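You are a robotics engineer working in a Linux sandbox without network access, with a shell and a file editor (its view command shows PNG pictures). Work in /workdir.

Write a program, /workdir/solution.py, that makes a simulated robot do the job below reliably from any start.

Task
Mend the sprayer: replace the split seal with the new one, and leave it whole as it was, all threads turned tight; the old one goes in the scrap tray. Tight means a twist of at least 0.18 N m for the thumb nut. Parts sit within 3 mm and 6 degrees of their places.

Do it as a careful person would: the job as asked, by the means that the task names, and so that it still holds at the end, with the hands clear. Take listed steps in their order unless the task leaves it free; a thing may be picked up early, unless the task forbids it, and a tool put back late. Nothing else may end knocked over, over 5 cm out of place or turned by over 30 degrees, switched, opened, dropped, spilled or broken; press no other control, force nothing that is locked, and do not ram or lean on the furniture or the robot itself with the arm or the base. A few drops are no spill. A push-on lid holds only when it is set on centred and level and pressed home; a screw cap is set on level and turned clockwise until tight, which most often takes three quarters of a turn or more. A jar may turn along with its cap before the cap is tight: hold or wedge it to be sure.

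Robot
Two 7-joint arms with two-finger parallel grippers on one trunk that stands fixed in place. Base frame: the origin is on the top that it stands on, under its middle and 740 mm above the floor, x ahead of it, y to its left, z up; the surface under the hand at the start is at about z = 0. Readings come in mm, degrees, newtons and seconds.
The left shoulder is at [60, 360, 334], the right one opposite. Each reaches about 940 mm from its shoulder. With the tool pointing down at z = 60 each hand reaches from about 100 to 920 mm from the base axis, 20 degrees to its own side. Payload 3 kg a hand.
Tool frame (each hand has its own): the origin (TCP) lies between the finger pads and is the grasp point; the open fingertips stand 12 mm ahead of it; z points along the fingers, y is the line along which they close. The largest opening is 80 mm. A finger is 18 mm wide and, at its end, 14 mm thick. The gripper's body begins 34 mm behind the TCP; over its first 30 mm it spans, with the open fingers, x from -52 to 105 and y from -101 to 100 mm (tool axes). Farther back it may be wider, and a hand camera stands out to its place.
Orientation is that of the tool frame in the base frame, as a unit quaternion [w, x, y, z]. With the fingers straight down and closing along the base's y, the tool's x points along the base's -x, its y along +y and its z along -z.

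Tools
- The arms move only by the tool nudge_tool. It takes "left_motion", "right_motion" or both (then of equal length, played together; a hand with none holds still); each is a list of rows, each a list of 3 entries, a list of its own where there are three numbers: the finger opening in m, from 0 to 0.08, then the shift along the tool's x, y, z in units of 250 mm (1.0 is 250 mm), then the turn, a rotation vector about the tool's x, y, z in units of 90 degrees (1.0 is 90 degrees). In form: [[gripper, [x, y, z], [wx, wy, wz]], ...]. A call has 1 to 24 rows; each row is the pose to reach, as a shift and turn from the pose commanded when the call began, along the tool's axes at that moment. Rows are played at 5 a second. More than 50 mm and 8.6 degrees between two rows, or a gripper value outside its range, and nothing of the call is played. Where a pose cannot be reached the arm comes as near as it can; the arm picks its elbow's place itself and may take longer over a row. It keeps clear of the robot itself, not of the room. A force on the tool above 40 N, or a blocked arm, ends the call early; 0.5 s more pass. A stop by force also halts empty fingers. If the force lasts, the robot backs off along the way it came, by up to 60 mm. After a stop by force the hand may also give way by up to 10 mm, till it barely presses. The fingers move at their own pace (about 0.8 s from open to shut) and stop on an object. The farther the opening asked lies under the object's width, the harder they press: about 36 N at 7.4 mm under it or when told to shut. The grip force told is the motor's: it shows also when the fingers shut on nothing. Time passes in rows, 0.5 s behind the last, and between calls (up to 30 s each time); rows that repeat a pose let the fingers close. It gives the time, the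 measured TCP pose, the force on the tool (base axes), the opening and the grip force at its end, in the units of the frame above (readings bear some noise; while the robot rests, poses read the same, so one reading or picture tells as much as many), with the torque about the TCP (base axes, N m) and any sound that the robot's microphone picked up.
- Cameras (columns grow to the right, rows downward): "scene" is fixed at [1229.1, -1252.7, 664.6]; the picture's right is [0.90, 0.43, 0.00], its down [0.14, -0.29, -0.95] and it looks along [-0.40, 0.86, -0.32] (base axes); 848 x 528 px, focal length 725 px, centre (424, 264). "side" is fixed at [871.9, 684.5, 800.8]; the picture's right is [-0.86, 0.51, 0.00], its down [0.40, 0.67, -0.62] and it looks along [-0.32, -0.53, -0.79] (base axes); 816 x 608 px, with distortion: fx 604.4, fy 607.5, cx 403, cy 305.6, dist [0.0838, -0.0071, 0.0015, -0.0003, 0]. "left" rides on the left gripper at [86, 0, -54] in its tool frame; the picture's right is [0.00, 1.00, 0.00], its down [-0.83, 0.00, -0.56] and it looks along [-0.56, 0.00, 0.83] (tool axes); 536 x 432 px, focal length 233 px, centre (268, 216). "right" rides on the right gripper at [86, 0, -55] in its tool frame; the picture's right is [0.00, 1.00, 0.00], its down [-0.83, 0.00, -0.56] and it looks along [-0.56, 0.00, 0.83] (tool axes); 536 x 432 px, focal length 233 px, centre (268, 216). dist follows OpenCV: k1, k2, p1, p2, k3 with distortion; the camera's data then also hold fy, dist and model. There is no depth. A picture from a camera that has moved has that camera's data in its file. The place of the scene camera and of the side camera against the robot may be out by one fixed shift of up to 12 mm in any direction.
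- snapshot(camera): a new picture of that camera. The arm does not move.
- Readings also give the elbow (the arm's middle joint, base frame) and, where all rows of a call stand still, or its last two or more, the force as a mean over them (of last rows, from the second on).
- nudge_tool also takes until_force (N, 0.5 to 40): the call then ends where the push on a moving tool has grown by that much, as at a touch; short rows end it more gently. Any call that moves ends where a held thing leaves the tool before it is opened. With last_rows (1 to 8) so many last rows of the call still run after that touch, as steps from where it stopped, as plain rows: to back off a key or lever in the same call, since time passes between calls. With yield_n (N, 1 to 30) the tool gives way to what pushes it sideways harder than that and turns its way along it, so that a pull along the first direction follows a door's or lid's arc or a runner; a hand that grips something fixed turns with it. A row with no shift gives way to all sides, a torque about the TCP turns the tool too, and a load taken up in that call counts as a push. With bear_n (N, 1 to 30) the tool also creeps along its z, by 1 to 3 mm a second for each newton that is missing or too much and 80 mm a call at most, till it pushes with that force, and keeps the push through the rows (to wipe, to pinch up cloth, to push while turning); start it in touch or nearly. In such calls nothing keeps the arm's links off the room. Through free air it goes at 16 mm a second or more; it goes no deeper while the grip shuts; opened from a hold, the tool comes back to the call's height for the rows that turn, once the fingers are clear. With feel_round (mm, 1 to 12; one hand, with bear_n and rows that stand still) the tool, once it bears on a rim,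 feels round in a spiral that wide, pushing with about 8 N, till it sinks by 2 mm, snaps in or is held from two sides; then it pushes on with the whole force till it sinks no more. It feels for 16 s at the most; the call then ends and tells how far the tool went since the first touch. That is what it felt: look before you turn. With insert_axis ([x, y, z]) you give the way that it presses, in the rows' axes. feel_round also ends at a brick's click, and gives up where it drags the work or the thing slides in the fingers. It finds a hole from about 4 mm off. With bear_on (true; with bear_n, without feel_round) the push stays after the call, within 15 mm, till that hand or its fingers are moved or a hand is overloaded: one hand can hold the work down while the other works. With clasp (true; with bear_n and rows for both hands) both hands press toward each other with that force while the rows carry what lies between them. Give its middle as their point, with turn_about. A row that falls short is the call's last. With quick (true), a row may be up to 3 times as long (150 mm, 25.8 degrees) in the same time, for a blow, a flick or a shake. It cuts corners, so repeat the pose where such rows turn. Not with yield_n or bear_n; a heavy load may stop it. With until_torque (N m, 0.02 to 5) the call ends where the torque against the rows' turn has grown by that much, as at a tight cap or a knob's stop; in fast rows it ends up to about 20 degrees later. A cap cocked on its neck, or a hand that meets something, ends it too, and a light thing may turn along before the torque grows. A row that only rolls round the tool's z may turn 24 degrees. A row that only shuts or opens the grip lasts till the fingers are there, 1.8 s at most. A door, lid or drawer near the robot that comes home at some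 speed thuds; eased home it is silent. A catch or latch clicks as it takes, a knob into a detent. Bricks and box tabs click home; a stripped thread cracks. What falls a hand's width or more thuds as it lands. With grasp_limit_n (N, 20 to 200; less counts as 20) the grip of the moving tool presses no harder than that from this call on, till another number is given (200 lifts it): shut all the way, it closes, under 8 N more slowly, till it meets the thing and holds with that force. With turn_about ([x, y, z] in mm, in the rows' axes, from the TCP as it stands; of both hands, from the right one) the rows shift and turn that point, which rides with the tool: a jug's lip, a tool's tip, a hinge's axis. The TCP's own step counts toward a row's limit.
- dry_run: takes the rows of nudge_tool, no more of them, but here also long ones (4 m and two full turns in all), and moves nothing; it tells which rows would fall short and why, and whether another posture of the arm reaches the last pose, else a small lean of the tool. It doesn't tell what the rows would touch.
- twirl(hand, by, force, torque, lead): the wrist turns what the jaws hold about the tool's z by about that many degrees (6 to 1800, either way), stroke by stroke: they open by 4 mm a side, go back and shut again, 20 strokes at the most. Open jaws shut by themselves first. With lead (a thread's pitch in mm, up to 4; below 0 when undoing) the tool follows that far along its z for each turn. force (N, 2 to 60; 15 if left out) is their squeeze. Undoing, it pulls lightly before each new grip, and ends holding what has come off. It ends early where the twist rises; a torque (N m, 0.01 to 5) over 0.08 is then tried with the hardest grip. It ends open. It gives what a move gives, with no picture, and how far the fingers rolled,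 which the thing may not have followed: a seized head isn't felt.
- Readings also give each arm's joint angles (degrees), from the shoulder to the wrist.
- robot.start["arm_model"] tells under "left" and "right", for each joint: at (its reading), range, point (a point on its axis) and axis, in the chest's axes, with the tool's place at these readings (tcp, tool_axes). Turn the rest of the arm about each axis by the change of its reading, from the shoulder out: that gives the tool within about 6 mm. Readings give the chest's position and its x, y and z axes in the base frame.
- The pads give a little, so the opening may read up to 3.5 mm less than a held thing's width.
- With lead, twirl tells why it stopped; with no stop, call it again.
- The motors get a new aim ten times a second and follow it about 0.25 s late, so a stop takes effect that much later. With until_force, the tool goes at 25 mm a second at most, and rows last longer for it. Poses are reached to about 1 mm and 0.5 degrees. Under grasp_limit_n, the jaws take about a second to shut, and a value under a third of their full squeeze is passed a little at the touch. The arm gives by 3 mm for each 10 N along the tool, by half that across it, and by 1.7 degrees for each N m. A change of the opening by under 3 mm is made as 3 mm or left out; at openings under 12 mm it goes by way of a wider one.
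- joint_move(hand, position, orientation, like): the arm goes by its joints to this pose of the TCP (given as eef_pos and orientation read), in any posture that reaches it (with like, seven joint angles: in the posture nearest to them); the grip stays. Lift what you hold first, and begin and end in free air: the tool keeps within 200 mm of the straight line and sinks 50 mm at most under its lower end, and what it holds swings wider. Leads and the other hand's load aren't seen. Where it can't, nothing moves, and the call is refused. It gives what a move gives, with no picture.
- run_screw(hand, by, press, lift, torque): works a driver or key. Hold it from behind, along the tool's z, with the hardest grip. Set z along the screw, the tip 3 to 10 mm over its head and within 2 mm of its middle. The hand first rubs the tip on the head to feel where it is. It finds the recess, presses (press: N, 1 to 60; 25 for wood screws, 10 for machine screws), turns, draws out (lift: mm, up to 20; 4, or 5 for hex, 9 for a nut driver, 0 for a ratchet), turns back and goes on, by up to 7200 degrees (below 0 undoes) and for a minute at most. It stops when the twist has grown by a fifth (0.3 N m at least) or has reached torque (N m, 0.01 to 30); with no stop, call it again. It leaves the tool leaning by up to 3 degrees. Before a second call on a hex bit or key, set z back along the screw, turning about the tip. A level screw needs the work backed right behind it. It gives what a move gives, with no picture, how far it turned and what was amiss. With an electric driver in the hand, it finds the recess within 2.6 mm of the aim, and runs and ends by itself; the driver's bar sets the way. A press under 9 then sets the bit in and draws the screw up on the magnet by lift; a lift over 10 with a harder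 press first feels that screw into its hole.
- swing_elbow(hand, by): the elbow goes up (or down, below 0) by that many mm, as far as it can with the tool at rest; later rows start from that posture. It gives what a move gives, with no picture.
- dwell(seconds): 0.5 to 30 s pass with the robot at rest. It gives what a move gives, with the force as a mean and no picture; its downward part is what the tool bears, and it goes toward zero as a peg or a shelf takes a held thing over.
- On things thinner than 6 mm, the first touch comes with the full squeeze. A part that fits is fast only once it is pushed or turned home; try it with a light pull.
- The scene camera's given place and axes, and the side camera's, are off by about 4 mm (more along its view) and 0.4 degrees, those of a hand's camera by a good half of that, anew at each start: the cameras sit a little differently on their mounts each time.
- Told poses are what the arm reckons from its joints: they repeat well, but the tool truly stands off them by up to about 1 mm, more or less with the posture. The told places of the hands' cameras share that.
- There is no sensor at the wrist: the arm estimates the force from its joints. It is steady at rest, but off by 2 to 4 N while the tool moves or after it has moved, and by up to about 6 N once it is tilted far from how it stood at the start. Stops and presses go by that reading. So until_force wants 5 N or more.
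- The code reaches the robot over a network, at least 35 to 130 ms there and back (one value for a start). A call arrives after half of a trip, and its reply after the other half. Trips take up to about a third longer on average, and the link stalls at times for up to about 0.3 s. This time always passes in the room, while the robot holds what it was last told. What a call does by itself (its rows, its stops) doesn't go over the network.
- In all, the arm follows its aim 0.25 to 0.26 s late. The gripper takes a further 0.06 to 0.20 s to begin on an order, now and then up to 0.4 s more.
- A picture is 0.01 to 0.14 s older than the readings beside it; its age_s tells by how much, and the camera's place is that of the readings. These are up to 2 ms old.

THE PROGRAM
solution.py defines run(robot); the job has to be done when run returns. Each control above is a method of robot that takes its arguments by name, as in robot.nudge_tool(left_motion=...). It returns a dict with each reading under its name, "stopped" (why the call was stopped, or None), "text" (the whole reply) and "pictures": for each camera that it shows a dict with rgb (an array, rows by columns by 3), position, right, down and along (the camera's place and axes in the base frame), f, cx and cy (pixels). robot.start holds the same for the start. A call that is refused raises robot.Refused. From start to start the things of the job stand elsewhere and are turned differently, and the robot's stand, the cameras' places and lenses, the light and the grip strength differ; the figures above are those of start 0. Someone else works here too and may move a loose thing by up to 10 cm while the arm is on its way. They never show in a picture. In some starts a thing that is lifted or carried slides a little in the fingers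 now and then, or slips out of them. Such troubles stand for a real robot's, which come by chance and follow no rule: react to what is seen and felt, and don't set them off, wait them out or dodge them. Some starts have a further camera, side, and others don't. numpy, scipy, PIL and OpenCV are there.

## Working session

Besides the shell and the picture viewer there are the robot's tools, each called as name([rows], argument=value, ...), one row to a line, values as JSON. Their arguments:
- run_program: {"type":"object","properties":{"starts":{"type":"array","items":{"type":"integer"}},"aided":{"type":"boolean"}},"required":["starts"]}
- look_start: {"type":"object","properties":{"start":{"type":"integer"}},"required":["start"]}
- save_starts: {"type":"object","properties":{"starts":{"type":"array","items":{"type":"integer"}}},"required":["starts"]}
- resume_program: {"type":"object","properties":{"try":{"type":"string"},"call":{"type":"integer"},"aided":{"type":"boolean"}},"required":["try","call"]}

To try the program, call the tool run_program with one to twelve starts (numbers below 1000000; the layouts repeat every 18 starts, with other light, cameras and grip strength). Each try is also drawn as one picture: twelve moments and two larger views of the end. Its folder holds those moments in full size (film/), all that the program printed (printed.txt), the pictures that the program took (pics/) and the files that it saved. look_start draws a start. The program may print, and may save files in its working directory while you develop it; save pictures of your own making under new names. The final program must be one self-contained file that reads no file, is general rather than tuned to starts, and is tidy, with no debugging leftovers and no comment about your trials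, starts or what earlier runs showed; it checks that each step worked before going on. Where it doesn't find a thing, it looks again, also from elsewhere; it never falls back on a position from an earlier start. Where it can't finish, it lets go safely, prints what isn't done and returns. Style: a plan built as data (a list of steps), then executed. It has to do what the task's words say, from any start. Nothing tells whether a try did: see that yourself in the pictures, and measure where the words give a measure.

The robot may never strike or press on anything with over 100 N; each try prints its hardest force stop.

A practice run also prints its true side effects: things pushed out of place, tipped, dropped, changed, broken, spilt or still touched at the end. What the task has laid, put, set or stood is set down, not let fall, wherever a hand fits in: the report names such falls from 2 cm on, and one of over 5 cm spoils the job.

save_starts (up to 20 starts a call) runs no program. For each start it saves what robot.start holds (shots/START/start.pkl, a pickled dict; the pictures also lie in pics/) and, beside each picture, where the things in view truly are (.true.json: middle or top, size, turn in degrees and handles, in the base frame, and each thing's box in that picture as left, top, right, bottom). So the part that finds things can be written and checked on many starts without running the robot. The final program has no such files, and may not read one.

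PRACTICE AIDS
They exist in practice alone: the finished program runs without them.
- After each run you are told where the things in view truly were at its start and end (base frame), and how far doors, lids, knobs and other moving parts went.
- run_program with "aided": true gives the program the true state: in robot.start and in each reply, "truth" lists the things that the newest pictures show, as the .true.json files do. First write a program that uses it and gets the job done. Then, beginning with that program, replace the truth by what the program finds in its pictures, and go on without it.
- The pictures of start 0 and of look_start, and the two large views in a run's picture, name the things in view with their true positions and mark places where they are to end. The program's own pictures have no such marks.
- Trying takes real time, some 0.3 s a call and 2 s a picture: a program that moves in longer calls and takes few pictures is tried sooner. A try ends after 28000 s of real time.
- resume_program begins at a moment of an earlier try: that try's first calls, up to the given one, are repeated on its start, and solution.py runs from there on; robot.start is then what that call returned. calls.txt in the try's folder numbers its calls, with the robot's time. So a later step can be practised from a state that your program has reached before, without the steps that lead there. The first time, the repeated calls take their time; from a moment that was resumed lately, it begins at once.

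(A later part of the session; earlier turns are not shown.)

run_program(starts=[7,8,9], aided=true)

```text
start 7: the program ran to its end; ended at 946 s after 483 calls; force stops 1, the hardest at 40 N; side effects: none; picture: runs/026_start7/film.png
truly, at the start (base frame, mm): spray valve middle [540.0, 9.0, 63.0], turned 86.0 degrees; new seal middle [424.0, -274.0, 21.0], turned 86.0 degrees; brass diffuser middle [542.0, 42.0, 89.0], turned 86.0 degrees; rubber bumper middle [542.0, 42.0, 101.0], turned 86.0 degrees; spray face middle [542.0, 42.0, 110.0], turned 86.0 degrees; thumb nut middle [542.0, 42.0, 126.0], turned 86.0 degrees; split seal middle [542.0, 42.0, 80.0], turned 86.0 degrees; spray scrap top [499.0, 252.0, 4.0], turned 71.0 degrees; white parts board middle [524.0, -281.0, 8.0], turned 86.0 degrees; scrap tray middle [499.0, 252.0, 14.0], turned 71.0 degrees; sprayer leaflet middle [228.0, 31.0, 133.0], turned 92.0 degrees
truly, at the end (base frame, mm): spray valve middle [540.0, 9.0, 63.0], turned 86.0 degrees; new seal middle [542.0, 42.0, 79.0], turned 85.0 degrees; brass diffuser middle [541.0, 43.0, 89.0], turned 86.0 degrees; rubber bumper middle [541.0, 42.0, 101.0], turned -146.0 degrees; spray face middle [541.0, 42.0, 110.0], turned 85.0 degrees; thumb nut middle [542.0, 43.0, 126.0], turned 0.0 degrees; split seal middle [499.0, 255.0, 9.0], turned 86.0 degrees; spray scrap top [499.0, 252.0, 4.0], turned 71.0 degrees; white parts board middle [524.0, -281.0, 8.0], turned 86.0 degrees; scrap tray middle [499.0, 252.0, 14.0], turned 71.0 degrees
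  [toss thumb nut at [ 523. -175.  150.] pitch 85]
unscrew the thumb nut: the thumb nut slipped out of the fingers
take off the spray face: the right hand did not get where it was sent
  [toss bumper at [ 497. -289.  150.] pitch 65]
take off the bumper: the bumper slipped out of the fingers
take off the diffuser: the right hand did not get where it was sent
screw the thumb nut tight: the fingers missed the thumb nut
screw the thumb nut tight: the thumb nut is no longer where it was
Done: the sprayer has its new seal, the thumb nut is tight, the old seal is in the tray.

start 8: the program ran to its end; ended at 2749 s after 992 calls; force stops 0; side effects: spray nut on the floor; picture: runs/026_start8/film.png
truly, at the start (base frame, mm): spray valve middle [582.0, 8.0, 63.0], turned 85.0 degrees; new seal middle [462.0, -273.0, 21.0], turned 85.0 degrees; brass diffuser middle [585.0, 41.0, 89.0], turned 85.0 degrees; rubber bumper middle [585.0, 41.0, 101.0], turned 85.0 degrees; spray face middle [585.0, 41.0, 110.0], turned 85.0 degrees; thumb nut middle [585.0, 41.0, 126.0], turned 85.0 degrees; split seal middle [585.0, 41.0, 80.0], turned 85.0 degrees; spray scrap top [554.0, 278.0, 4.0], turned 107.0 degrees; white parts board middle [561.0, -282.0, 8.0], turned 85.0 degrees; scrap tray middle [554.0, 278.0, 14.0], turned 107.0 degrees; sprayer leaflet middle [208.0, 42.0, 133.0], turned 97.0 degrees
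truly, at the end (base frame, mm): spray valve middle [582.0, 8.0, 63.0], turned 85.0 degrees; new seal middle [585.0, 41.0, 80.0], turned 84.0 degrees; brass diffuser middle [584.0, 41.0, 90.0], turned 128.0 degrees; rubber bumper middle [584.0, 41.0, 102.0], turned -128.0 degrees; spray face middle [593.0, -121.0, 20.0], turned -157.0 degrees; thumb nut middle [1229.0, -150.0, -727.0], turned -120.0 degrees; split seal middle [502.0, 84.0, 5.0], turned 114.0 degrees; spray scrap top [554.0, 278.0, 4.0], turned 107.0 degrees; scrap tray middle [554.0, 278.0, 14.0], turned 107.0 degrees; white parts board middle [561.0, -282.0, 8.0], turned 85.0 degrees
  [toss thumb nut at [ 515. -215.  150.] pitch 55]
unscrew the thumb nut: the thumb nut slipped out of the fingers
  [toss spray face at [ 472. -166.  150.] pitch 75]
take off the spray face: the spray face slipped out of the fingers
take off the spray face: the spray face is not to be seen
  [toss bumper at [ 571. -226.  150.] pitch 65]
take off the bumper: the bumper slipped out of the fingers
  [toss diffuser at [ 525. -138.  150.] pitch 75]
take off the diffuser: the diffuser slipped out of the fingers
put on the diffuser: something is in the hand's way at the diffuser
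put on the diffuser: the diffuser slipped out of the fingers
put on the spray face: the spray face slipped out of the fingers
put on the spray face: the spray face is no longer where it was
put on the spray face: the spray face is no longer where it was
put on the spray face: the spray face is no longer where it was
put on the spray face: the spray face is no longer where it was
put on the spray face: the spray face is no longer where it was
put on the spray face: the spray face is no longer where it was
put on the spray face: the spray face is no longer where it was
put on the spray face: the spray face is no longer where it was
put on the spray face: the spray face is no longer where it was
Not done: put on the spray face; screw the thumb nut tight.

start 9: the program ran to its end; ended at 1528 s after 624 calls; force stops 0; side effects: none; picture: runs/026_start9/film.png
truly, at the start (base frame, mm): spray valve middle [486.0, 110.0, 63.0], turned 94.0 degrees; new seal middle [411.0, -186.0, 21.0], turned 94.0 degrees; brass diffuser middle [484.0, 143.0, 89.0], turned 94.0 degrees; rubber bumper middle [484.0, 143.0, 101.0], turned 94.0 degrees; spray face middle [484.0, 143.0, 110.0], turned 94.0 degrees; thumb nut middle [484.0, 143.0, 126.0], turned 94.0 degrees; split seal middle [484.0, 143.0, 80.0], turned 94.0 degrees; spray scrap top [528.0, 459.0, 4.0], turned 85.0 degrees; white parts board middle [510.0, -180.0, 8.0], turned 94.0 degrees; scrap tray middle [528.0, 459.0, 14.0], turned 85.0 degrees
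truly, at the end (base frame, mm): spray valve middle [486.0, 110.0, 63.0], turned 94.0 degrees; new seal middle [484.0, 143.0, 79.0], turned 63.0 degrees; brass diffuser middle [484.0, 143.0, 89.0], turned 163.0 degrees; rubber bumper middle [485.0, 143.0, 101.0], turned 11.0 degrees; spray face middle [483.0, 143.0, 110.0], turned -154.0 degrees; thumb nut middle [484.0, 143.0, 126.0], turned 9.0 degrees; split seal middle [527.0, 458.0, 9.0], turned 94.0 degrees; spray scrap top [528.0, 459.0, 4.0], turned 85.0 degrees; scrap tray middle [528.0, 459.0, 14.0], turned 85.0 degrees; white parts board middle [511.0, -180.0, 8.0], turned 94.0 degrees
  [toss thumb nut at [ 473. -108.  150.] pitch 85]
unscrew the thumb nut: the thumb nut slipped out of the fingers
  [toss spray face at [ 489. -204.  150.] pitch 85]
take off the spray face: the spray face slipped out of the fingers
  [toss bumper at [480. -51. 150.] pitch 55]
take off the bumper: the bumper slipped out of the fingers
  [toss diffuser at [ 498. -205.  150.] pitch 85]
take off the diffuser: the diffuser slipped out of the fingers
put on the diffuser: the diffuser is no longer where it was
screw the thumb nut tight: the thumb nut has shifted in the fingers
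Done: the sprayer has its new seal, the thumb nut is tight, the old seal is in the tray.
```

```bash
cd /workdir/runs && grep 'make_out\|##\|TRUE\|=====\|check_load\|hand_over\|grasps' 026_start8/log.txt | grep -v 'None axis' | uniq | sed 's/^ *//; s/ axis.*//; s/ e [-0-9]*//' | cut -c1-100 | awk '!(/^TRUE/ && $0==last){print} /^TRUE/{last=$0}' | head -120
```

```text
===== find the sprayer
===== find the board and the new seal
===== find the scrap tray
===== ready the left hand's camera
===== unscrew the thumb nut
TRUE thumb nut [585.0, 41.0, 126.0] tilt 0
##   [toss thumb nut at [ 515. -215.  150.] pitch 55]
## unscrew the thumb nut: the thumb nut slipped out of the fingers
TRUE thumb nut [1229.0, -150.0, -727.0] tilt 96
make_out thumb nut: [ 733.6 -179.1   14.4] tilt 64 q 0.54
make_out thumb nut: [734.   -5.8  13.2] tilt 64 q 0.54
make_out thumb nut: [566.4  34.3 119.9] tilt 26 q 0.52
make_out thumb nut: [566.6  34.6 120. ] tilt 26 q 0.54
make_out thumb nut: [ 733.7 -289.7   14.4] tilt 64 q 0.55
make_out thumb nut: [745.6 155.6  20.9] tilt 128 q 0.54
===== take off the spray face
TRUE spray face [585.0, 41.0, 111.0] tilt 0
##   [toss spray face at [ 472. -166.  150.] pitch 75]
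## take off the spray face: the spray face slipped out of the fingers
TRUE spray face [593.0, -121.0, 20.0] tilt 90
## take off the spray face: the spray face is not to be seen
make_out spray face: [ 597.6 -129.    19.3] tilt 91 q 0.54
===== take off the bumper
TRUE rubber bumper [585.0, 41.0, 102.0] tilt 0
##   [toss bumper at [ 571. -226.  150.] pitch 65]
## take off the bumper: the bumper slipped out of the fingers
TRUE rubber bumper [595.0, -254.0, 15.0] tilt 0
make_out bumper: [ 596.2 -254.6    8.3] tilt 0 q 0.94
===== take off the diffuser
TRUE brass diffuser [585.0, 41.0, 90.0] tilt 0
##   [toss diffuser at [ 525. -138.  150.] pitch 75]
## take off the diffuser: the diffuser slipped out of the fingers
TRUE brass diffuser [540.0, -93.0, 17.0] tilt 90
make_out diffuser: [536.4 -92.8  17.8] tilt 89 q 0.69
===== put the split seal in the scrap tray
TRUE split seal [585.0, 41.0, 80.0] tilt 0
TRUE split seal [559.0, 278.0, 153.0] tilt 0
TRUE split seal [555.0, 277.0, 44.0] tilt 1
check_load [-2.5 -0.7 18.1] tilt 180 q 0.66 square True (0.1s)
TRUE split seal [553.0, 277.0, 9.0] tilt 0
===== put on the new seal
TRUE new seal [462.0, -273.0, 21.0] tilt 0
make_out new seal: [ 463.2 -273.8   16. ] tilt 0 q 0.96
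grasps [(0, 0, 48), (-5, 0, 47), (5, 0, 48)] (0.5s)
make_out new seal: [ 463.3 -273.6   16.4] tilt 0 q 0.93
TRUE new seal [461.0, -274.0, 56.0] tilt 1
check_load [-0.9 -0.2 13.3] tilt 180 q 0.76 square True (0.1s)
TRUE new seal [609.0, 39.0, 155.0] tilt 1
check_load [-0.8  0.1 13.6] tilt 178 q 0.80 square True (0.1s)
TRUE new seal [585.0, 41.0, 80.0] tilt 0
===== put on the diffuser
TRUE brass diffuser [540.0, -93.0, 17.0] tilt 90
make_out diffuser: [536.6 -92.6  16.8] tilt 89 q 0.68
grasps [(-5, -25, 1), (-5, -15, 0), (-15, -25, 0)] (0.5s)
make_out diffuser: [536.4 -92.2  18.2] tilt 89 q 0.72
## put on the diffuser: something is in the hand's way at the diffuser
make_out diffuser: [536.5 -92.2  18. ] tilt 89 q 0.67
grasps [(-5, -15, 0), (0, -15, 1), (175, 30, 1)] (0.5s)
make_out diffuser: [536.4 -92.2  18.2] tilt 89 q 0.69
TRUE brass diffuser [531.0, -92.0, 51.0] tilt 90
check_load [ 7.5 -0.3  6.7] tilt 76 q 0.79 square False (0.0s)
TRUE brass diffuser [542.0, -330.0, 58.0] tilt 30
check_load [8.  0.4 6.9] tilt 76 q 0.79 square False (0.0s)
TRUE brass diffuser [544.0, -330.0, 14.0] tilt 0
make_out diffuser: [ 545.8 -331.     7. ] tilt 0 q 0.92
grasps [(0, 0, 23), (-5, 0, 21), (5, 0, 25)] (0.2s)
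make_out diffuser: [ 546.4 -330.7    7.4] tilt 0 q 0.90
TRUE brass diffuser [544.0, -330.0, 48.0] tilt 0
check_load [-0.6 -0.3 14.2] tilt 180 q 0.86 square True (0.0s)
## put on the diffuser: the diffuser slipped out of the fingers
TRUE brass diffuser [515.0, -198.0, 14.0] tilt 0
make_out diffuser: [ 516.2 -199.3    7.4] tilt 0 q 0.91
grasps [(0, 0, 24), (-5, 0, 18), (5, 0, 31)] (0.3s)
make_out diffuser: [ 516.8 -199.1    7.6] tilt 0 q 0.89
TRUE brass diffuser [514.0, -199.0, 49.0] tilt 0
check_load [ 0.1 -0.2 13.9] tilt 180 q 0.85 square True (0.0s)
TRUE brass diffuser [609.0, 41.0, 156.0] tilt 0
check_load [ 0.1 -0.5 13.9] tilt 180 q 0.76 square True (0.0s)
TRUE brass diffuser [584.0, 41.0, 90.0] tilt 0
===== put on the bumper
TRUE rubber bumper [595.0, -254.0, 15.0] tilt 0
make_out bumper: [ 596.3 -254.6    7.6] tilt 0 q 0.95
grasps [(0, 0, 28), (-5, 0, 27), (5, 0, 28)] (0.3s)
make_out bumper: [ 596.5 -254.4    7.7] tilt 0 q 0.86
TRUE rubber bumper [594.0, -254.0, 49.0] tilt 0
check_load [-0.5  0.2 14.4] tilt 180 q 0.65 square True (0.1s)
TRUE rubber bumper [609.0, 41.0, 157.0] tilt 1
check_load [-0.4 -0.1 14.4] tilt 180 q 0.71 square True (0.2s)
TRUE rubber bumper [584.0, 41.0, 102.0] tilt 0
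===== put on the spray face
TRUE spray face [593.0, -121.0, 20.0] tilt 90
make_out spray face: [551.  277.8  19. ] tilt 173 q 0.76
grasps [(-15, 0, 8), (-5, 0, 7), (0, 0, 7)] (0.4s)
make_out spray face: [550.9 277.1  15.1] tilt 180 q 0.72
check_load [-2.6 -0.3  3.3] tilt 4 q 0.56 square True (1.3s)
## put on the spray face: the spray face slipped out of the fingers
make_out spray face: [500.6  83.7  13.4] tilt 180 q 0.74
grasps [(0, 0, 10), (-5, 0, 11), (5, 0, 10)] (0.7s)
make_out spray face: [500.5  84.5  11.4] tilt 180 q 0.67
## put on the spray face: the spray face is no longer where it was
make_out spray face: [500.4  84.6  14.5] tilt 180 q 0.79
grasps [(-25, 0, 8), (0, 0, 10), (-5, 0, 12)] (0.8s)
make_out spray face: [500.6  84.1  10.9] tilt 180 q 0.72
## put on the spray face: the spray face is no longer where it was
make_out spray face: [500.5  85.2  16.2] tilt 172 q 0.78
grasps [(-15, -15, 12), (5, 0, 11), (-25, 0, 8)] (0.5s)
make_out spray face: [500.5  84.4  16.3] tilt 180 q 0.64
## put on the spray face: the spray face is no longer where it was
make_out spray face: [500.8  84.5  14.7] tilt 180 q 0.76
grasps [(5, 0, 10), (0, -15, 13), (-5, -15, 17)] (0.5s)
make_out spray face: [500.9  84.6  11. ] tilt 180 q 0.69
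## put on the spray face: the spray face is no longer where it was
make_out spray face: [500.5  84.8  14.8] tilt 172 q 0.79
grasps [(-15, -15, 12), (-5, -15, 17), (0, -15, 13)] (0.4s)
make_out spray face: [500.4  83.8  10.7] tilt 180 q 0.64
## put on the spray face: the spray face is no longer where it was
make_out spray face: [500.5  84.9  14.7] tilt 173 q 0.78
grasps [(-15, -25, 11), (-5, -25, 16), (0, -25, 12)] (0.4s)
make_out spray face: [500.9  84.6  15. ] tilt 180 q 0.64
## put on the spray face: the spray face is no longer where it was
```

```bash
cd /workdir; cat dev/build.sh; wc -l dev/part_a.py dev/part_b.py; cat dev/part_a.py
```

```text
#!/bin/sh
cd /workdir
cat dev/part_a.py dev/part_b.py > solution.py
for f in "$@"; do cat dev/$f.py >> solution.py; done
python -m py_compile solution.py && wc -l solution.py
  480 dev/part_a.py
  795 dev/part_b.py
 1275 total
"""Mend the sprayer: take its head apart, swap the split seal for the new one, rebuild it.

Everything is found with the hand cameras. The parts are round, so each is a small model of
drums and circles whose outline is fitted to the edges in the pictures. Lengths are in mm,
angles in degrees, places in the base frame; a part's place is the middle of its foot.
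"""
from contextlib import suppress
from dataclasses import dataclass, field, replace
from itertools import islice

import cv2
import numpy as np
from scipy.ndimage import maximum_filter
from scipy.optimize import least_squares
from scipy.spatial.transform import Rotation

UP = np.array([0.0, 0.0, 1.0])
CLEAR, GOOD, FAINT = 0.62, 0.52, 0.38  # a sighting's quality: beyond doubt, enough to find, enough to confirm
SLIGHT = 6.5                           # the least tilt that pictures tell from none


# ---------------------------------------------------------------- the things of the job

@dataclass(frozen=True)
class Shape:
    """A round body: solid drums (radius, foot, top) and circles on it (radius, height)."""
    drums: tuple
    marks: tuple = ()

    def raised(self, by):
        return Shape(tuple((r, foot + by, top + by) for r, foot, top in self.drums),
                     tuple((r, z + by) for r, z in self.marks))

    def __add__(self, other):
        return Shape(self.drums + other.drums, self.marks + other.marks)


@dataclass(frozen=True)
class Part:
    name: str
    shape: Shape
    colour: str
    band: tuple          # radius and height of a circle on it that shows the colour
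    seat: float          # height of its foot when it is on the stem
    sided: bool = False  # whether its top differs from its foot
    give: float = 0.0    # how far it may squash in the fingers

    @property
    def radius(self):
        return self.shape.drums[0][0]

    @property
    def height(self):
        return self.shape.drums[-1][2]

    @property
    def width(self):
        """Of the topmost drum, where the fingers take the part when it stands upright."""
        return 2 * self.shape.drums[-1][0]

    @property
    def grip(self):
        """Height of the TCP over the foot in that grasp."""
        return self.shape.drums[-1][1] + 14


SEAL = Shape(((22.5, 0, 9),), ((5.3, 9), (5.3, 0)))
SEAT = Part("valve", Shape(((17.6, 0, 0.3),)), "grey", (12, 0.3), 75.0)
OLD_SEAL = Part("split seal", SEAL, "dark", (15, 9), 75.0, give=4)
NEW_SEAL = Part("new seal", SEAL, "red", (15, 9), 75.0, give=4)
DIFFUSER = Part("diffuser", Shape(((18, 0, 11),), ((5.2, 11), (5.2, 0))), "brass", (12, 11), 84.0)
BUMPER = Part("bumper", Shape(((29, 0, 13),), ((23.5, 13), (5.3, 7), (5.3, 0))), "blue", (26.3, 13), 95.0,
              sided=True, give=10)
FACE = Part("spray face", Shape(((21, 0, 6), (9.5, 6, 17.3)), ((5.3, 17.3), (5.3, 0))), "grey", (19, 6), 102.0,
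            sided=True)
NUT = Part("thumb nut", Shape(((13.1, 0, 14.7),), ((4.3, 0),)), "dark", (9, 14.7), 119.3, sided=True)

STEM_RADIUS, STEM_TIP, STEM_PITCH = 4.2, 125.3, 1.25
PLATE_SIZE, PLATE_TOP = (180, 120), 8.0
BOARD_SIZE, BOARD_TOP = (300, 200), 8.0
TRAY_SIZE, TRAY_RIM, TRAY_FLOOR = (166, 126), 28.0, 4.0


def stem_shape(parts):
    """The length of the stem that stands out of these parts."""
    foot = max(part.seat + (7 if part is BUMPER else part.height) for part in parts)
    return Shape(((STEM_RADIUS, foot, STEM_TIP - 1.6), (3.0, STEM_TIP - 1.6, STEM_TIP)))


def head_shape(parts):
    """The sprayer's head with these parts on it, standing on z = 0."""
    shape = Shape(()) if NUT in parts else stem_shape(parts)
    for part in parts:
        shape += Shape(part.shape.drums, part.shape.marks if part is parts[-1] else ()).raised(part.seat)
    return shape


# ---------------------------------------------------------------- geometry

@dataclass
class Pose:
    """Where a thing is; for a sighting also how well the pictures bear it out."""
    place: np.ndarray
    axes: np.ndarray = field(default_factory=lambda: np.eye(3))
    quality: float = 0.0   # mean agreement of the outline with the edges
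    evidence: float = 0.0  # the same summed up, so that outlines of unlike length compare

    def carry(self, points):
        """Points of the thing's own frame in the base frame."""
        return self.place + points @ self.axes.T

    def own(self, points):
        """Points of the base frame in the thing's own frame."""
        return (points - self.place) @ np.linalg.inv(self.axes).T

    @property
    def tilt(self):
        return np.degrees(np.arctan2(np.hypot(*self.axes[:2, 2]), self.axes[2, 2]))


def turn(vector):
    return Rotation.from_rotvec(vector, degrees=True).as_matrix()


def turn_between(start, end):
    """The rotation vector, in the axes of start, that leads to end."""
    return Rotation.from_matrix(start.T @ end).as_rotvec(degrees=True)


def pointing_down(yaw=0.0, pitch=0.0, roll=0.0):
    """The axes of a hand that is turned about the vertical, then leant about its own y and x."""
    return turn([0, 0, yaw]) @ np.diag([-1.0, 1.0, -1.0]) @ turn([roll, pitch, 0])


def attitude_of(axes):
    """The yaw, pitch and roll of a hand's axes."""
    _, _, sine, cosine = Rotation.from_matrix(axes @ pointing_down().T).as_quat()
    yaw = 2 * np.degrees(np.arctan2(sine, cosine))
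    roll, pitch, _ = turn_between(pointing_down(yaw), axes)
    return yaw, pitch, roll


def at_height(place, z):
    return np.array([place[0], place[1], z], float)


def apart(a, b):
    """Distance between two places as seen from above."""
    return float(np.hypot(a[0] - b[0], a[1] - b[1]))


def circle(radius, z, count):
    angle = np.linspace(0, 2 * np.pi, count, endpoint=False)
    return np.c_[radius * np.cos(angle), radius * np.sin(angle), np.full(count, z)]


def rectangle(size, z, spacing):
    """Points round a rectangle about the origin, and the direction of its side at each."""
    points, directions = [], []
    for along, across in ((0, 1), (1, 0)):
        steps = np.arange(-size[along] / 2 + spacing / 2, size[along] / 2, spacing)
        for side in (-0.5, 0.5):
            line = np.tile(z * UP, (len(steps), 1))
            line[:, along], line[:, across] = steps, side * size[across]
            points.append(line)
            directions.append(np.tile(np.eye(3)[along], (len(steps), 1)))
    return np.vstack(points), np.vstack(directions)


def rims(part, pose):
    """Points on the rims of a part's drums."""
    return pose.carry(np.vstack([circle(r, z, 16) for r, *ends in part.shape.drums for z in ends]))


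def resting(part, place, axes):
    """The pose of a part that lies in this way with its middle over the place."""
    lowest = rims(part, Pose(np.zeros(3), axes))[:, 2].min()
    return Pose(place - at_height(axes[:, 2] * part.height / 2, lowest), axes)


def footing(part, pose):
    """The place under a part's middle on which it rests."""
    return at_height(pose.carry(part.height / 2 * UP), rims(part, pose)[:, 2].min())


def turned_over(part, pose):
    return Pose(pose.carry(part.height * UP), pose.axes @ turn([180, 0, 0]))


def ways_to_lie(part, askew):
    """Axes for the ways in which a part may lie: flat, or else leaning or on its side."""
    tilts = np.arange(22.5, 180, 22.5) if askew else np.array([0, 180])
    return [turn([0, 0, bearing]) @ turn([tilt, 0, 0]) for tilt in tilts[part.sided | (tilts <= 90)]
            for bearing in np.linspace(0, 360, 1 + int(16 * np.sin(np.radians(tilt))), endpoint=False)]


def outline(shape, eye, around=Shape(())):
    """Points and directions of the shape's edges that show from eye, past itself and around."""
    points, directions = [], []
    for radius, z in [(r, z) for r, *ends in shape.drums for z in ends] + list(shape.marks):
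        points.append(circle(radius, z, max(16, int(3 * radius))))
        directions.append(np.cross(UP, points[-1]) / radius)
    distance, bearing = np.hypot(eye[0], eye[1]), np.arctan2(eye[1], eye[0])
    for radius, foot, top in shape.drums:
        if distance > 2 * radius:
            heights = np.arange(foot + 1, top, 1.5)[:, None] * UP
            for angle in bearing + np.array([-1, 1]) * np.arccos(radius / distance):
                points.append(heights + radius * np.array([np.cos(angle), np.sin(angle), 0]))
                directions.append(np.tile(UP, (len(heights), 1)))
    points, directions = np.vstack(points), np.vstack(directions)
    rays, flat, z = eye - points, points[:, :2], points[:, 2]
    nearest = -(flat * rays[:, :2]).sum(1) / (rays[:, :2] ** 2).sum(1)
    shown = np.ones(len(points), bool)
    for radius, foot, top in shape.drums + around.drums:
        crossings = np.array([foot - z, top - z]) / (rays[:, 2] + 1e-9)
        enter, leave = np.maximum(crossings.min(0), 0), crossings.max(0)
        passing = np.linalg.norm(flat + np.clip(nearest, enter, leave)[:, None] * rays[:, :2], axis=1)
        in_recess = (np.linalg.norm(flat, axis=1) < radius - 0.1) & (z > foot + 0.1) & (rays[:, 2] > 0)
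        shown &= (leave < 1e-4) | (passing > radius - 0.05) | in_recess
    return points[shown], directions[shown]


# ---------------------------------------------------------------- pictures

def gradient(image):
    return cv2.Sobel(image, -1, 1, 0) / 8, cv2.Sobel(image, -1, 0, 1) / 8


def crispness(image):
    """For each pixel 1 at the edge of a thing, down to 0 at a soft one such as a shadow's."""
    fine, coarse = (np.linalg.norm(np.dstack(gradient(i)), axis=2) + 0.5
                    for i in (image, cv2.GaussianBlur(image, (0, 0), 2.0)))
    return cv2.dilate(np.clip((fine / coarse - 1.15) / 0.3, 0, 1), np.ones((3, 3)))


def edge_field(image, faint):
    """For each pixel the direction of its edge, as cosine and sine of twice the angle."""
    dx, dy = gradient(image)
    xx, yy, xy = (cv2.GaussianBlur(p.sum(2), (0, 0), 0.6) for p in (dx * dx, dy * dy, dx * dy))
    return np.dstack([yy - xx, -2 * xy]) / (xx + yy + faint ** 2)[..., None]


def doubled(directions):
    x, y = directions[..., 0], directions[..., 1]
    return np.stack([x * x - y * y, 2 * x * y], -1) / (x * x + y * y + 1e-12)[..., None]


def sample(image, pixels):
    """The image at pixels given as rows by columns by 2; zero outside of it."""
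    return cv2.remap(image, pixels.astype(np.float32), None, cv2.INTER_LINEAR)


class View:
    """A picture from a hand's camera, with the hand as it stood."""

    def __init__(self, picture, tool, opening, error):
        self.image = cv2.GaussianBlur(np.asarray(picture["rgb"], np.float32), (0, 0), 0.7)
        self.crispness = np.pad(crispness(self.image)[2:-2, 2:-2], 2)
        self.edges = edge_field(self.image, 2.5) * self.crispness[..., None]
        self.axes = np.array([picture["right"], picture["down"], picture["along"]], float)
        self.position = np.array(picture["position"], float)
        self.focal = picture["f"]
        self.centre = np.array([picture["cx"], picture["cy"]]) - 0.5
        self.tool, self.opening = tool, opening
        self.error = error  # how the camera truly stands off its told place: shift and turn
        upper = self.image[:len(self.image) // 2].reshape(-1, 3)
        light = upper.sum(1)
        self.white = np.median(upper[light >= np.median(light)], axis=0)

    @property
    def eye(self):
        return self.position + self.error[:3] @ self.axes

    def project(self, points, error=None):
        error = self.error if error is None else error
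        seen = ((points - self.position) @ self.axes.T - error[:3]) @ turn(error[3:])
        return self.centre + self.focal * seen[..., :2] / np.maximum(seen[..., 2:], 1)

    def behind_fingers(self, points):
        local = self.tool.own(points)
        local[:, 1] = np.abs(local[:, 1])
        finger = np.array([[-10, self.opening / 2 - 0.8, -40], [10, self.opening / 2 + 16, 13]])
        crossings = (finger[:, None] - local) / (self.tool.own(self.eye) - local + 1e-9)
        return np.maximum(crossings.min(0).max(1), 0) < crossings.max(0).min(1)

    def agreement(self, points, directions):
        """How well the picture's edges run along lines of points (1 fully, 0 by chance)."""
        pixels = self.project(points)
        expected = doubled(self.project(points + 0.1 * directions) - pixels)
        return (sample(self.edges, pixels) * expected).sum(-1).mean(-1)

    def nearest_edges(self, pixels, normals, reach):
        """How far along each normal the best edge lies, and how strong it is."""
        steps = np.arange(-reach - 1, reach + 1.01, 0.5)
        profile = sample(self.image, pixels[:, None] + steps[:, None] * normals[:, None])
        slope = np.linalg.norm(profile[:, 2:] - profile[:, :-2], axis=2)
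        left, middle, right, steps = slope[:, :-2], slope[:, 1:-1], slope[:, 2:], steps[2:-2]
        merit = ((middle > left) & (middle >= right)) * np.sqrt(middle) * np.exp(-0.5 * (steps / reach) ** 2)
        best = np.arange(len(pixels)), merit.argmax(1)
        bend = np.minimum(left - 2 * middle + right, -1e-6)[best]
        offsets = steps[best[1]] + 0.25 * np.clip((left - right)[best] / bend, -1, 1)
        return offsets, middle[best] * (merit[best] > 0)

    def colours_at(self, points):
        """The colours at lines of points, relative to the picture's white."""
        return sample(self.image, self.project(points)) / self.white

    def from_above(self, centre, half, scale):
        """The plane through centre as seen from above: its points and its edge field."""
        steps = np.arange(-half, half + 1, scale)
        points = centre + np.dstack([*np.meshgrid(steps, steps), np.zeros((len(steps),) * 2)])
        pixels = self.project(points)
        return points, edge_field(sample(self.image, pixels), 2.0) * sample(self.crispness, pixels)[..., None]


def is_colour(name, colour):
    red, green, blue = np.moveaxis(colour + 0.01, -1, 0)
    plain = np.minimum(red, blue) > 0.55 * np.maximum(red, blue)
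    return {"red": (green < 0.55 * red) & (blue > 0.6 * green),
            "orange": (green < 0.85 * red) & (blue < 0.8 * green),
            "brass": (green > 0.6 * red) & (blue < np.where(green > 0.95, 0.88, 0.68) * green),  # paler in glare
            "blue": (red < 0.48 * blue) & (green < 0.75 * blue),
            "bluish": red < 0.85 * blue,
            "dark": plain & (green < 0.7),
            "grey": plain,
            "white": plain & (green > 0.7)}[name]


# ---------------------------------------------------------------- finding things in pictures

def fit(views, shape, guess, spread, tilt=0.0, around=Shape(())):
    """Lay the shape's outline on the edges in all views; the guess may be out by spread and tilt."""
    outlines = []
    for view in views:
        points, directions = outline(shape, guess.own(view.eye), around)
        shown = ~view.behind_fingers(guess.carry(points))
        if shown.sum() < 12:
            return Pose(guess.place, guess.axes)
        outlines.append((points[shown], directions[shown]))

    def posed(x):
        return Pose(guess.place + x[:3], turn(guess.axes[:, :2] @ x[3:]) @ guess.axes)

    def pixels_at(x, step=0.0):
        pose = posed(x)
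        return [view.project(pose.carry(points + step * directions))
                for view, (points, directions) in zip(views, outlines)]

    def agreement(pose, shifts):
        return np.mean([view.agreement(pose.carry(points) + shifts[:, None], directions @ pose.axes.T)
                        for view, (points, directions) in zip(views, outlines)], axis=0)

    ranges = [np.linspace(-1.5 * s, 1.5 * s, 1 + 2 * min(7, round(1.5 * s + 0.5))) if s else [0] for s in spread]
    shifts = np.stack(np.meshgrid(*ranges), -1).reshape(-1, 3)
    remoteness = ((shifts / np.maximum(spread, 0.1)) ** 2).sum(1)
    x = np.r_[shifts[np.argmax(agreement(guess, shifts) - 0.01 * remoteness)], 0, 0]
    sigma = np.r_[spread, tilt, tilt]
    free = np.flatnonzero(sigma)
    for reach in (6, 5, 4, 3, 2, 2, 1.5) if tilt else (3, 2, 2, 1.5):
        pixels, normals, found = pixels_at(x), [], []
        for view, here, ahead in zip(views, pixels, pixels_at(x, 0.1)):
            along = (ahead - here) / (np.linalg.norm(ahead - here, axis=1, keepdims=True) + 1e-9)
            normals.append(along[:, ::-1] * [1, -1])
            found.append(view.nearest_edges(here, normals[-1], reach))
        pixels, normals, (offsets, strengths) = np.vstack(pixels), np.vstack(normals), np.hstack(found)
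        slopes = np.array([((np.vstack(pixels_at(x + 0.01 * np.eye(5)[k])) - pixels) * normals).sum(1) / 0.01
                           for k in free]).T
        step = np.zeros(len(free))
        for _ in range(4):
            misses = (offsets - slopes @ step) / (0.3 * reach)
            weights = strengths ** 2 / (strengths ** 2 + 80) / (1 + misses ** 2) ** 2
            step = np.linalg.solve(slopes.T @ (weights[:, None] * slopes) + np.diag(sigma[free] ** -2.0),
                                   slopes.T @ (weights * offsets) - x[free] / sigma[free] ** 2)
        x[free] += step
    result = posed(x)
    result.quality = float(agreement(result, np.zeros((1, 3)))[0])
    result.evidence = (result.quality - FAINT) * sum(len(points) for points, _ in outlines)
    return result


def best_of(sightings, least=GOOD):
    """The best borne out of the sightings, or None if all are too faint."""
    return max((s for s in sightings if s.quality >= least), key=lambda s: s.evidence, default=None)


def camera_error(views, sightings):
    """The error of the camera that makes all views agree on where the sprayer's head stands."""
    rim = circle(BUMPER.radius, BUMPER.seat + BUMPER.height, 8)
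    seen = [view.project(sighting.carry(rim)) for view, sighting in zip(views, sightings)]

    def misses(x):
        pixels = [view.project(rim + at_height(x, 0), x[2:]) - s for view, s in zip(views, seen)]
        return np.r_[np.ravel(pixels), x[2:5] / 2.5, x[5:] / 0.25]

    return least_squares(misses, np.r_[sightings[0].place[:2], np.zeros(6)]).x[2:]


def shows_colour(view, part, sighting, slack=0.0):
    """Whether the part's colour shows where it should, give or take the slack."""
    radius, z = part.band
    circles = np.array([circle(r, z, 32) for r in np.linspace(radius - slack, radius + slack, 5)])
    return is_colour(part.colour, view.colours_at(sighting.carry(circles))).any(0).mean() > 0.45


def peaks(score, count):
    rows, columns = np.nonzero((score == maximum_filter(score, 9)) & (score > 0.1))
    best = np.argsort(-score[rows, columns])[:count]
    return list(zip(rows[best], columns[best]))


def correlate(edges, points, directions, scale):
    """Agreement of a top view's edges with a flat outline, for every place of its middle."""
    cells = np.rint(points[:, :2] / scale).astype(int)
    half = np.abs(cells).max()
    kernel = np.zeros((2 * half + 1, 2 * half + 1, 2), np.float32)
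    np.add.at(kernel, (cells[:, 1] + half, cells[:, 0] + half), doubled(directions) / len(points))
    return sum(cv2.filter2D(edges[..., k], -1, kernel[..., k], borderType=cv2.BORDER_CONSTANT) for k in (0, 1))


def candidates(view, part, near, reach, ways, count):
    """Rough poses, best first, in which the part's outline and colour show resting at the height of near."""
    found, scale, tile = [], 1.4, 50
    steps = 2 * tile * np.arange(-((reach + tile) // (2 * tile)), (reach + tile) // (2 * tile) + 1)
    for place in (near + (x, y, 0) for x in steps for y in steps if np.hypot(x, y) < reach + tile):
        middle = place + part.height / 2 * UP
        points, edges = view.from_above(middle, tile + 1.6 * part.radius, scale)
        in_tile = np.abs(points - middle).max(2) < tile + 3

        def flattened(line):
            return (view.eye + (line - view.eye) * (middle - view.eye)[2] / (line - view.eye)[:, 2:]) - middle

        for axes in ways if edges.any() else ():
            pose = resting(part, place, axes)
            line, directions = outline(part.shape, pose.own(view.eye))
            flat = flattened(pose.carry(line))
            score = correlate(edges, flat, flattened(pose.carry(line + 0.1 * directions)) - flat, scale)
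            found += [Pose(pose.place + points[peak] - middle, axes, score[peak]) for peak in peaks(score * in_tile, 4)]
    found.sort(key=lambda s: -s.quality)
    return list(islice((s for s in found if apart(s.place, near) < reach and shows_colour(view, part, s, 3)), count))


def settle(views, part, guess, spread):
    """Fit a loose part in place and tilt; a tilt too slight to be real is taken for none."""
    seen = fit(views, part.shape, fit(views, part.shape, guess, spread, tilt=10), (0.6, 0.6, 0.6), tilt=5)
    if seen.tilt > 90 and not part.sided:
        seen = replace(turned_over(part, seen), quality=seen.quality, evidence=seen.evidence)
    if not SLIGHT < seen.tilt < 180 - SLIGHT:
        seen = replace(seen, axes=turn([180 * (seen.tilt > 90), 0, 0]))
    return seen


def spot_part(view, part, near, reach, askew=False):
    """Search a picture for the part lying about at the height of near; its pose or None."""
    rough = candidates(view, part, near, reach, ways_to_lie(part, askew), 12 if askew else 5)
    return best_of(s for s in (settle([view], part, r, (2, 2, 4)) for r in rough) if shows_colour(view, part, s))


def make_out(views, part, spotted):
    """How a spotted part truly lies, from pictures taken at several places; None if it is not there."""
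    guesses = [spotted, turned_over(part, spotted)]
    for askew, count in ((False, 2), (True, 6)):
        guesses += candidates(views[-1], part, footing(part, spotted), 30, ways_to_lie(part, askew), count)
    found = (settle(views, part, guess, (3, 3, 5)) for guess in guesses)
    return best_of(s for s in found if any(shows_colour(view, part, s) for view in views))


def find_rectangle(view, size, colour, near, reach, least=FAINT):
    """The clearest rectangle of this size and colour at the height of near, or None."""
    points, edges = view.from_above(near, reach + max(size) / 2, 2.0)
    edges = cv2.resize(cv2.GaussianBlur(edges, (0, 0), 1.2), None, fx=0.5, fy=0.5, interpolation=cv2.INTER_NEAREST)
    points = points[::2, ::2]
    sides, directions = rectangle(size, 0, 4.0)
    inside = rectangle(np.multiply(size, 0.75), 0, 15.0)[0]
    found = []
    for yaw in np.arange(-90, 90, 2.0):
        axes = turn([0, 0, yaw])
        score = correlate(edges, sides @ axes.T, directions @ axes.T, 4.0)
        found += [Pose(points[peak], axes, score[peak], score[peak]) for peak in peaks(score, 3)]
    return best_of((s for s in found if apart(s.place, near) < reach
                    and is_colour(colour, view.colours_at(s.carry(inside)[None])).mean() > 0.6), least)
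```

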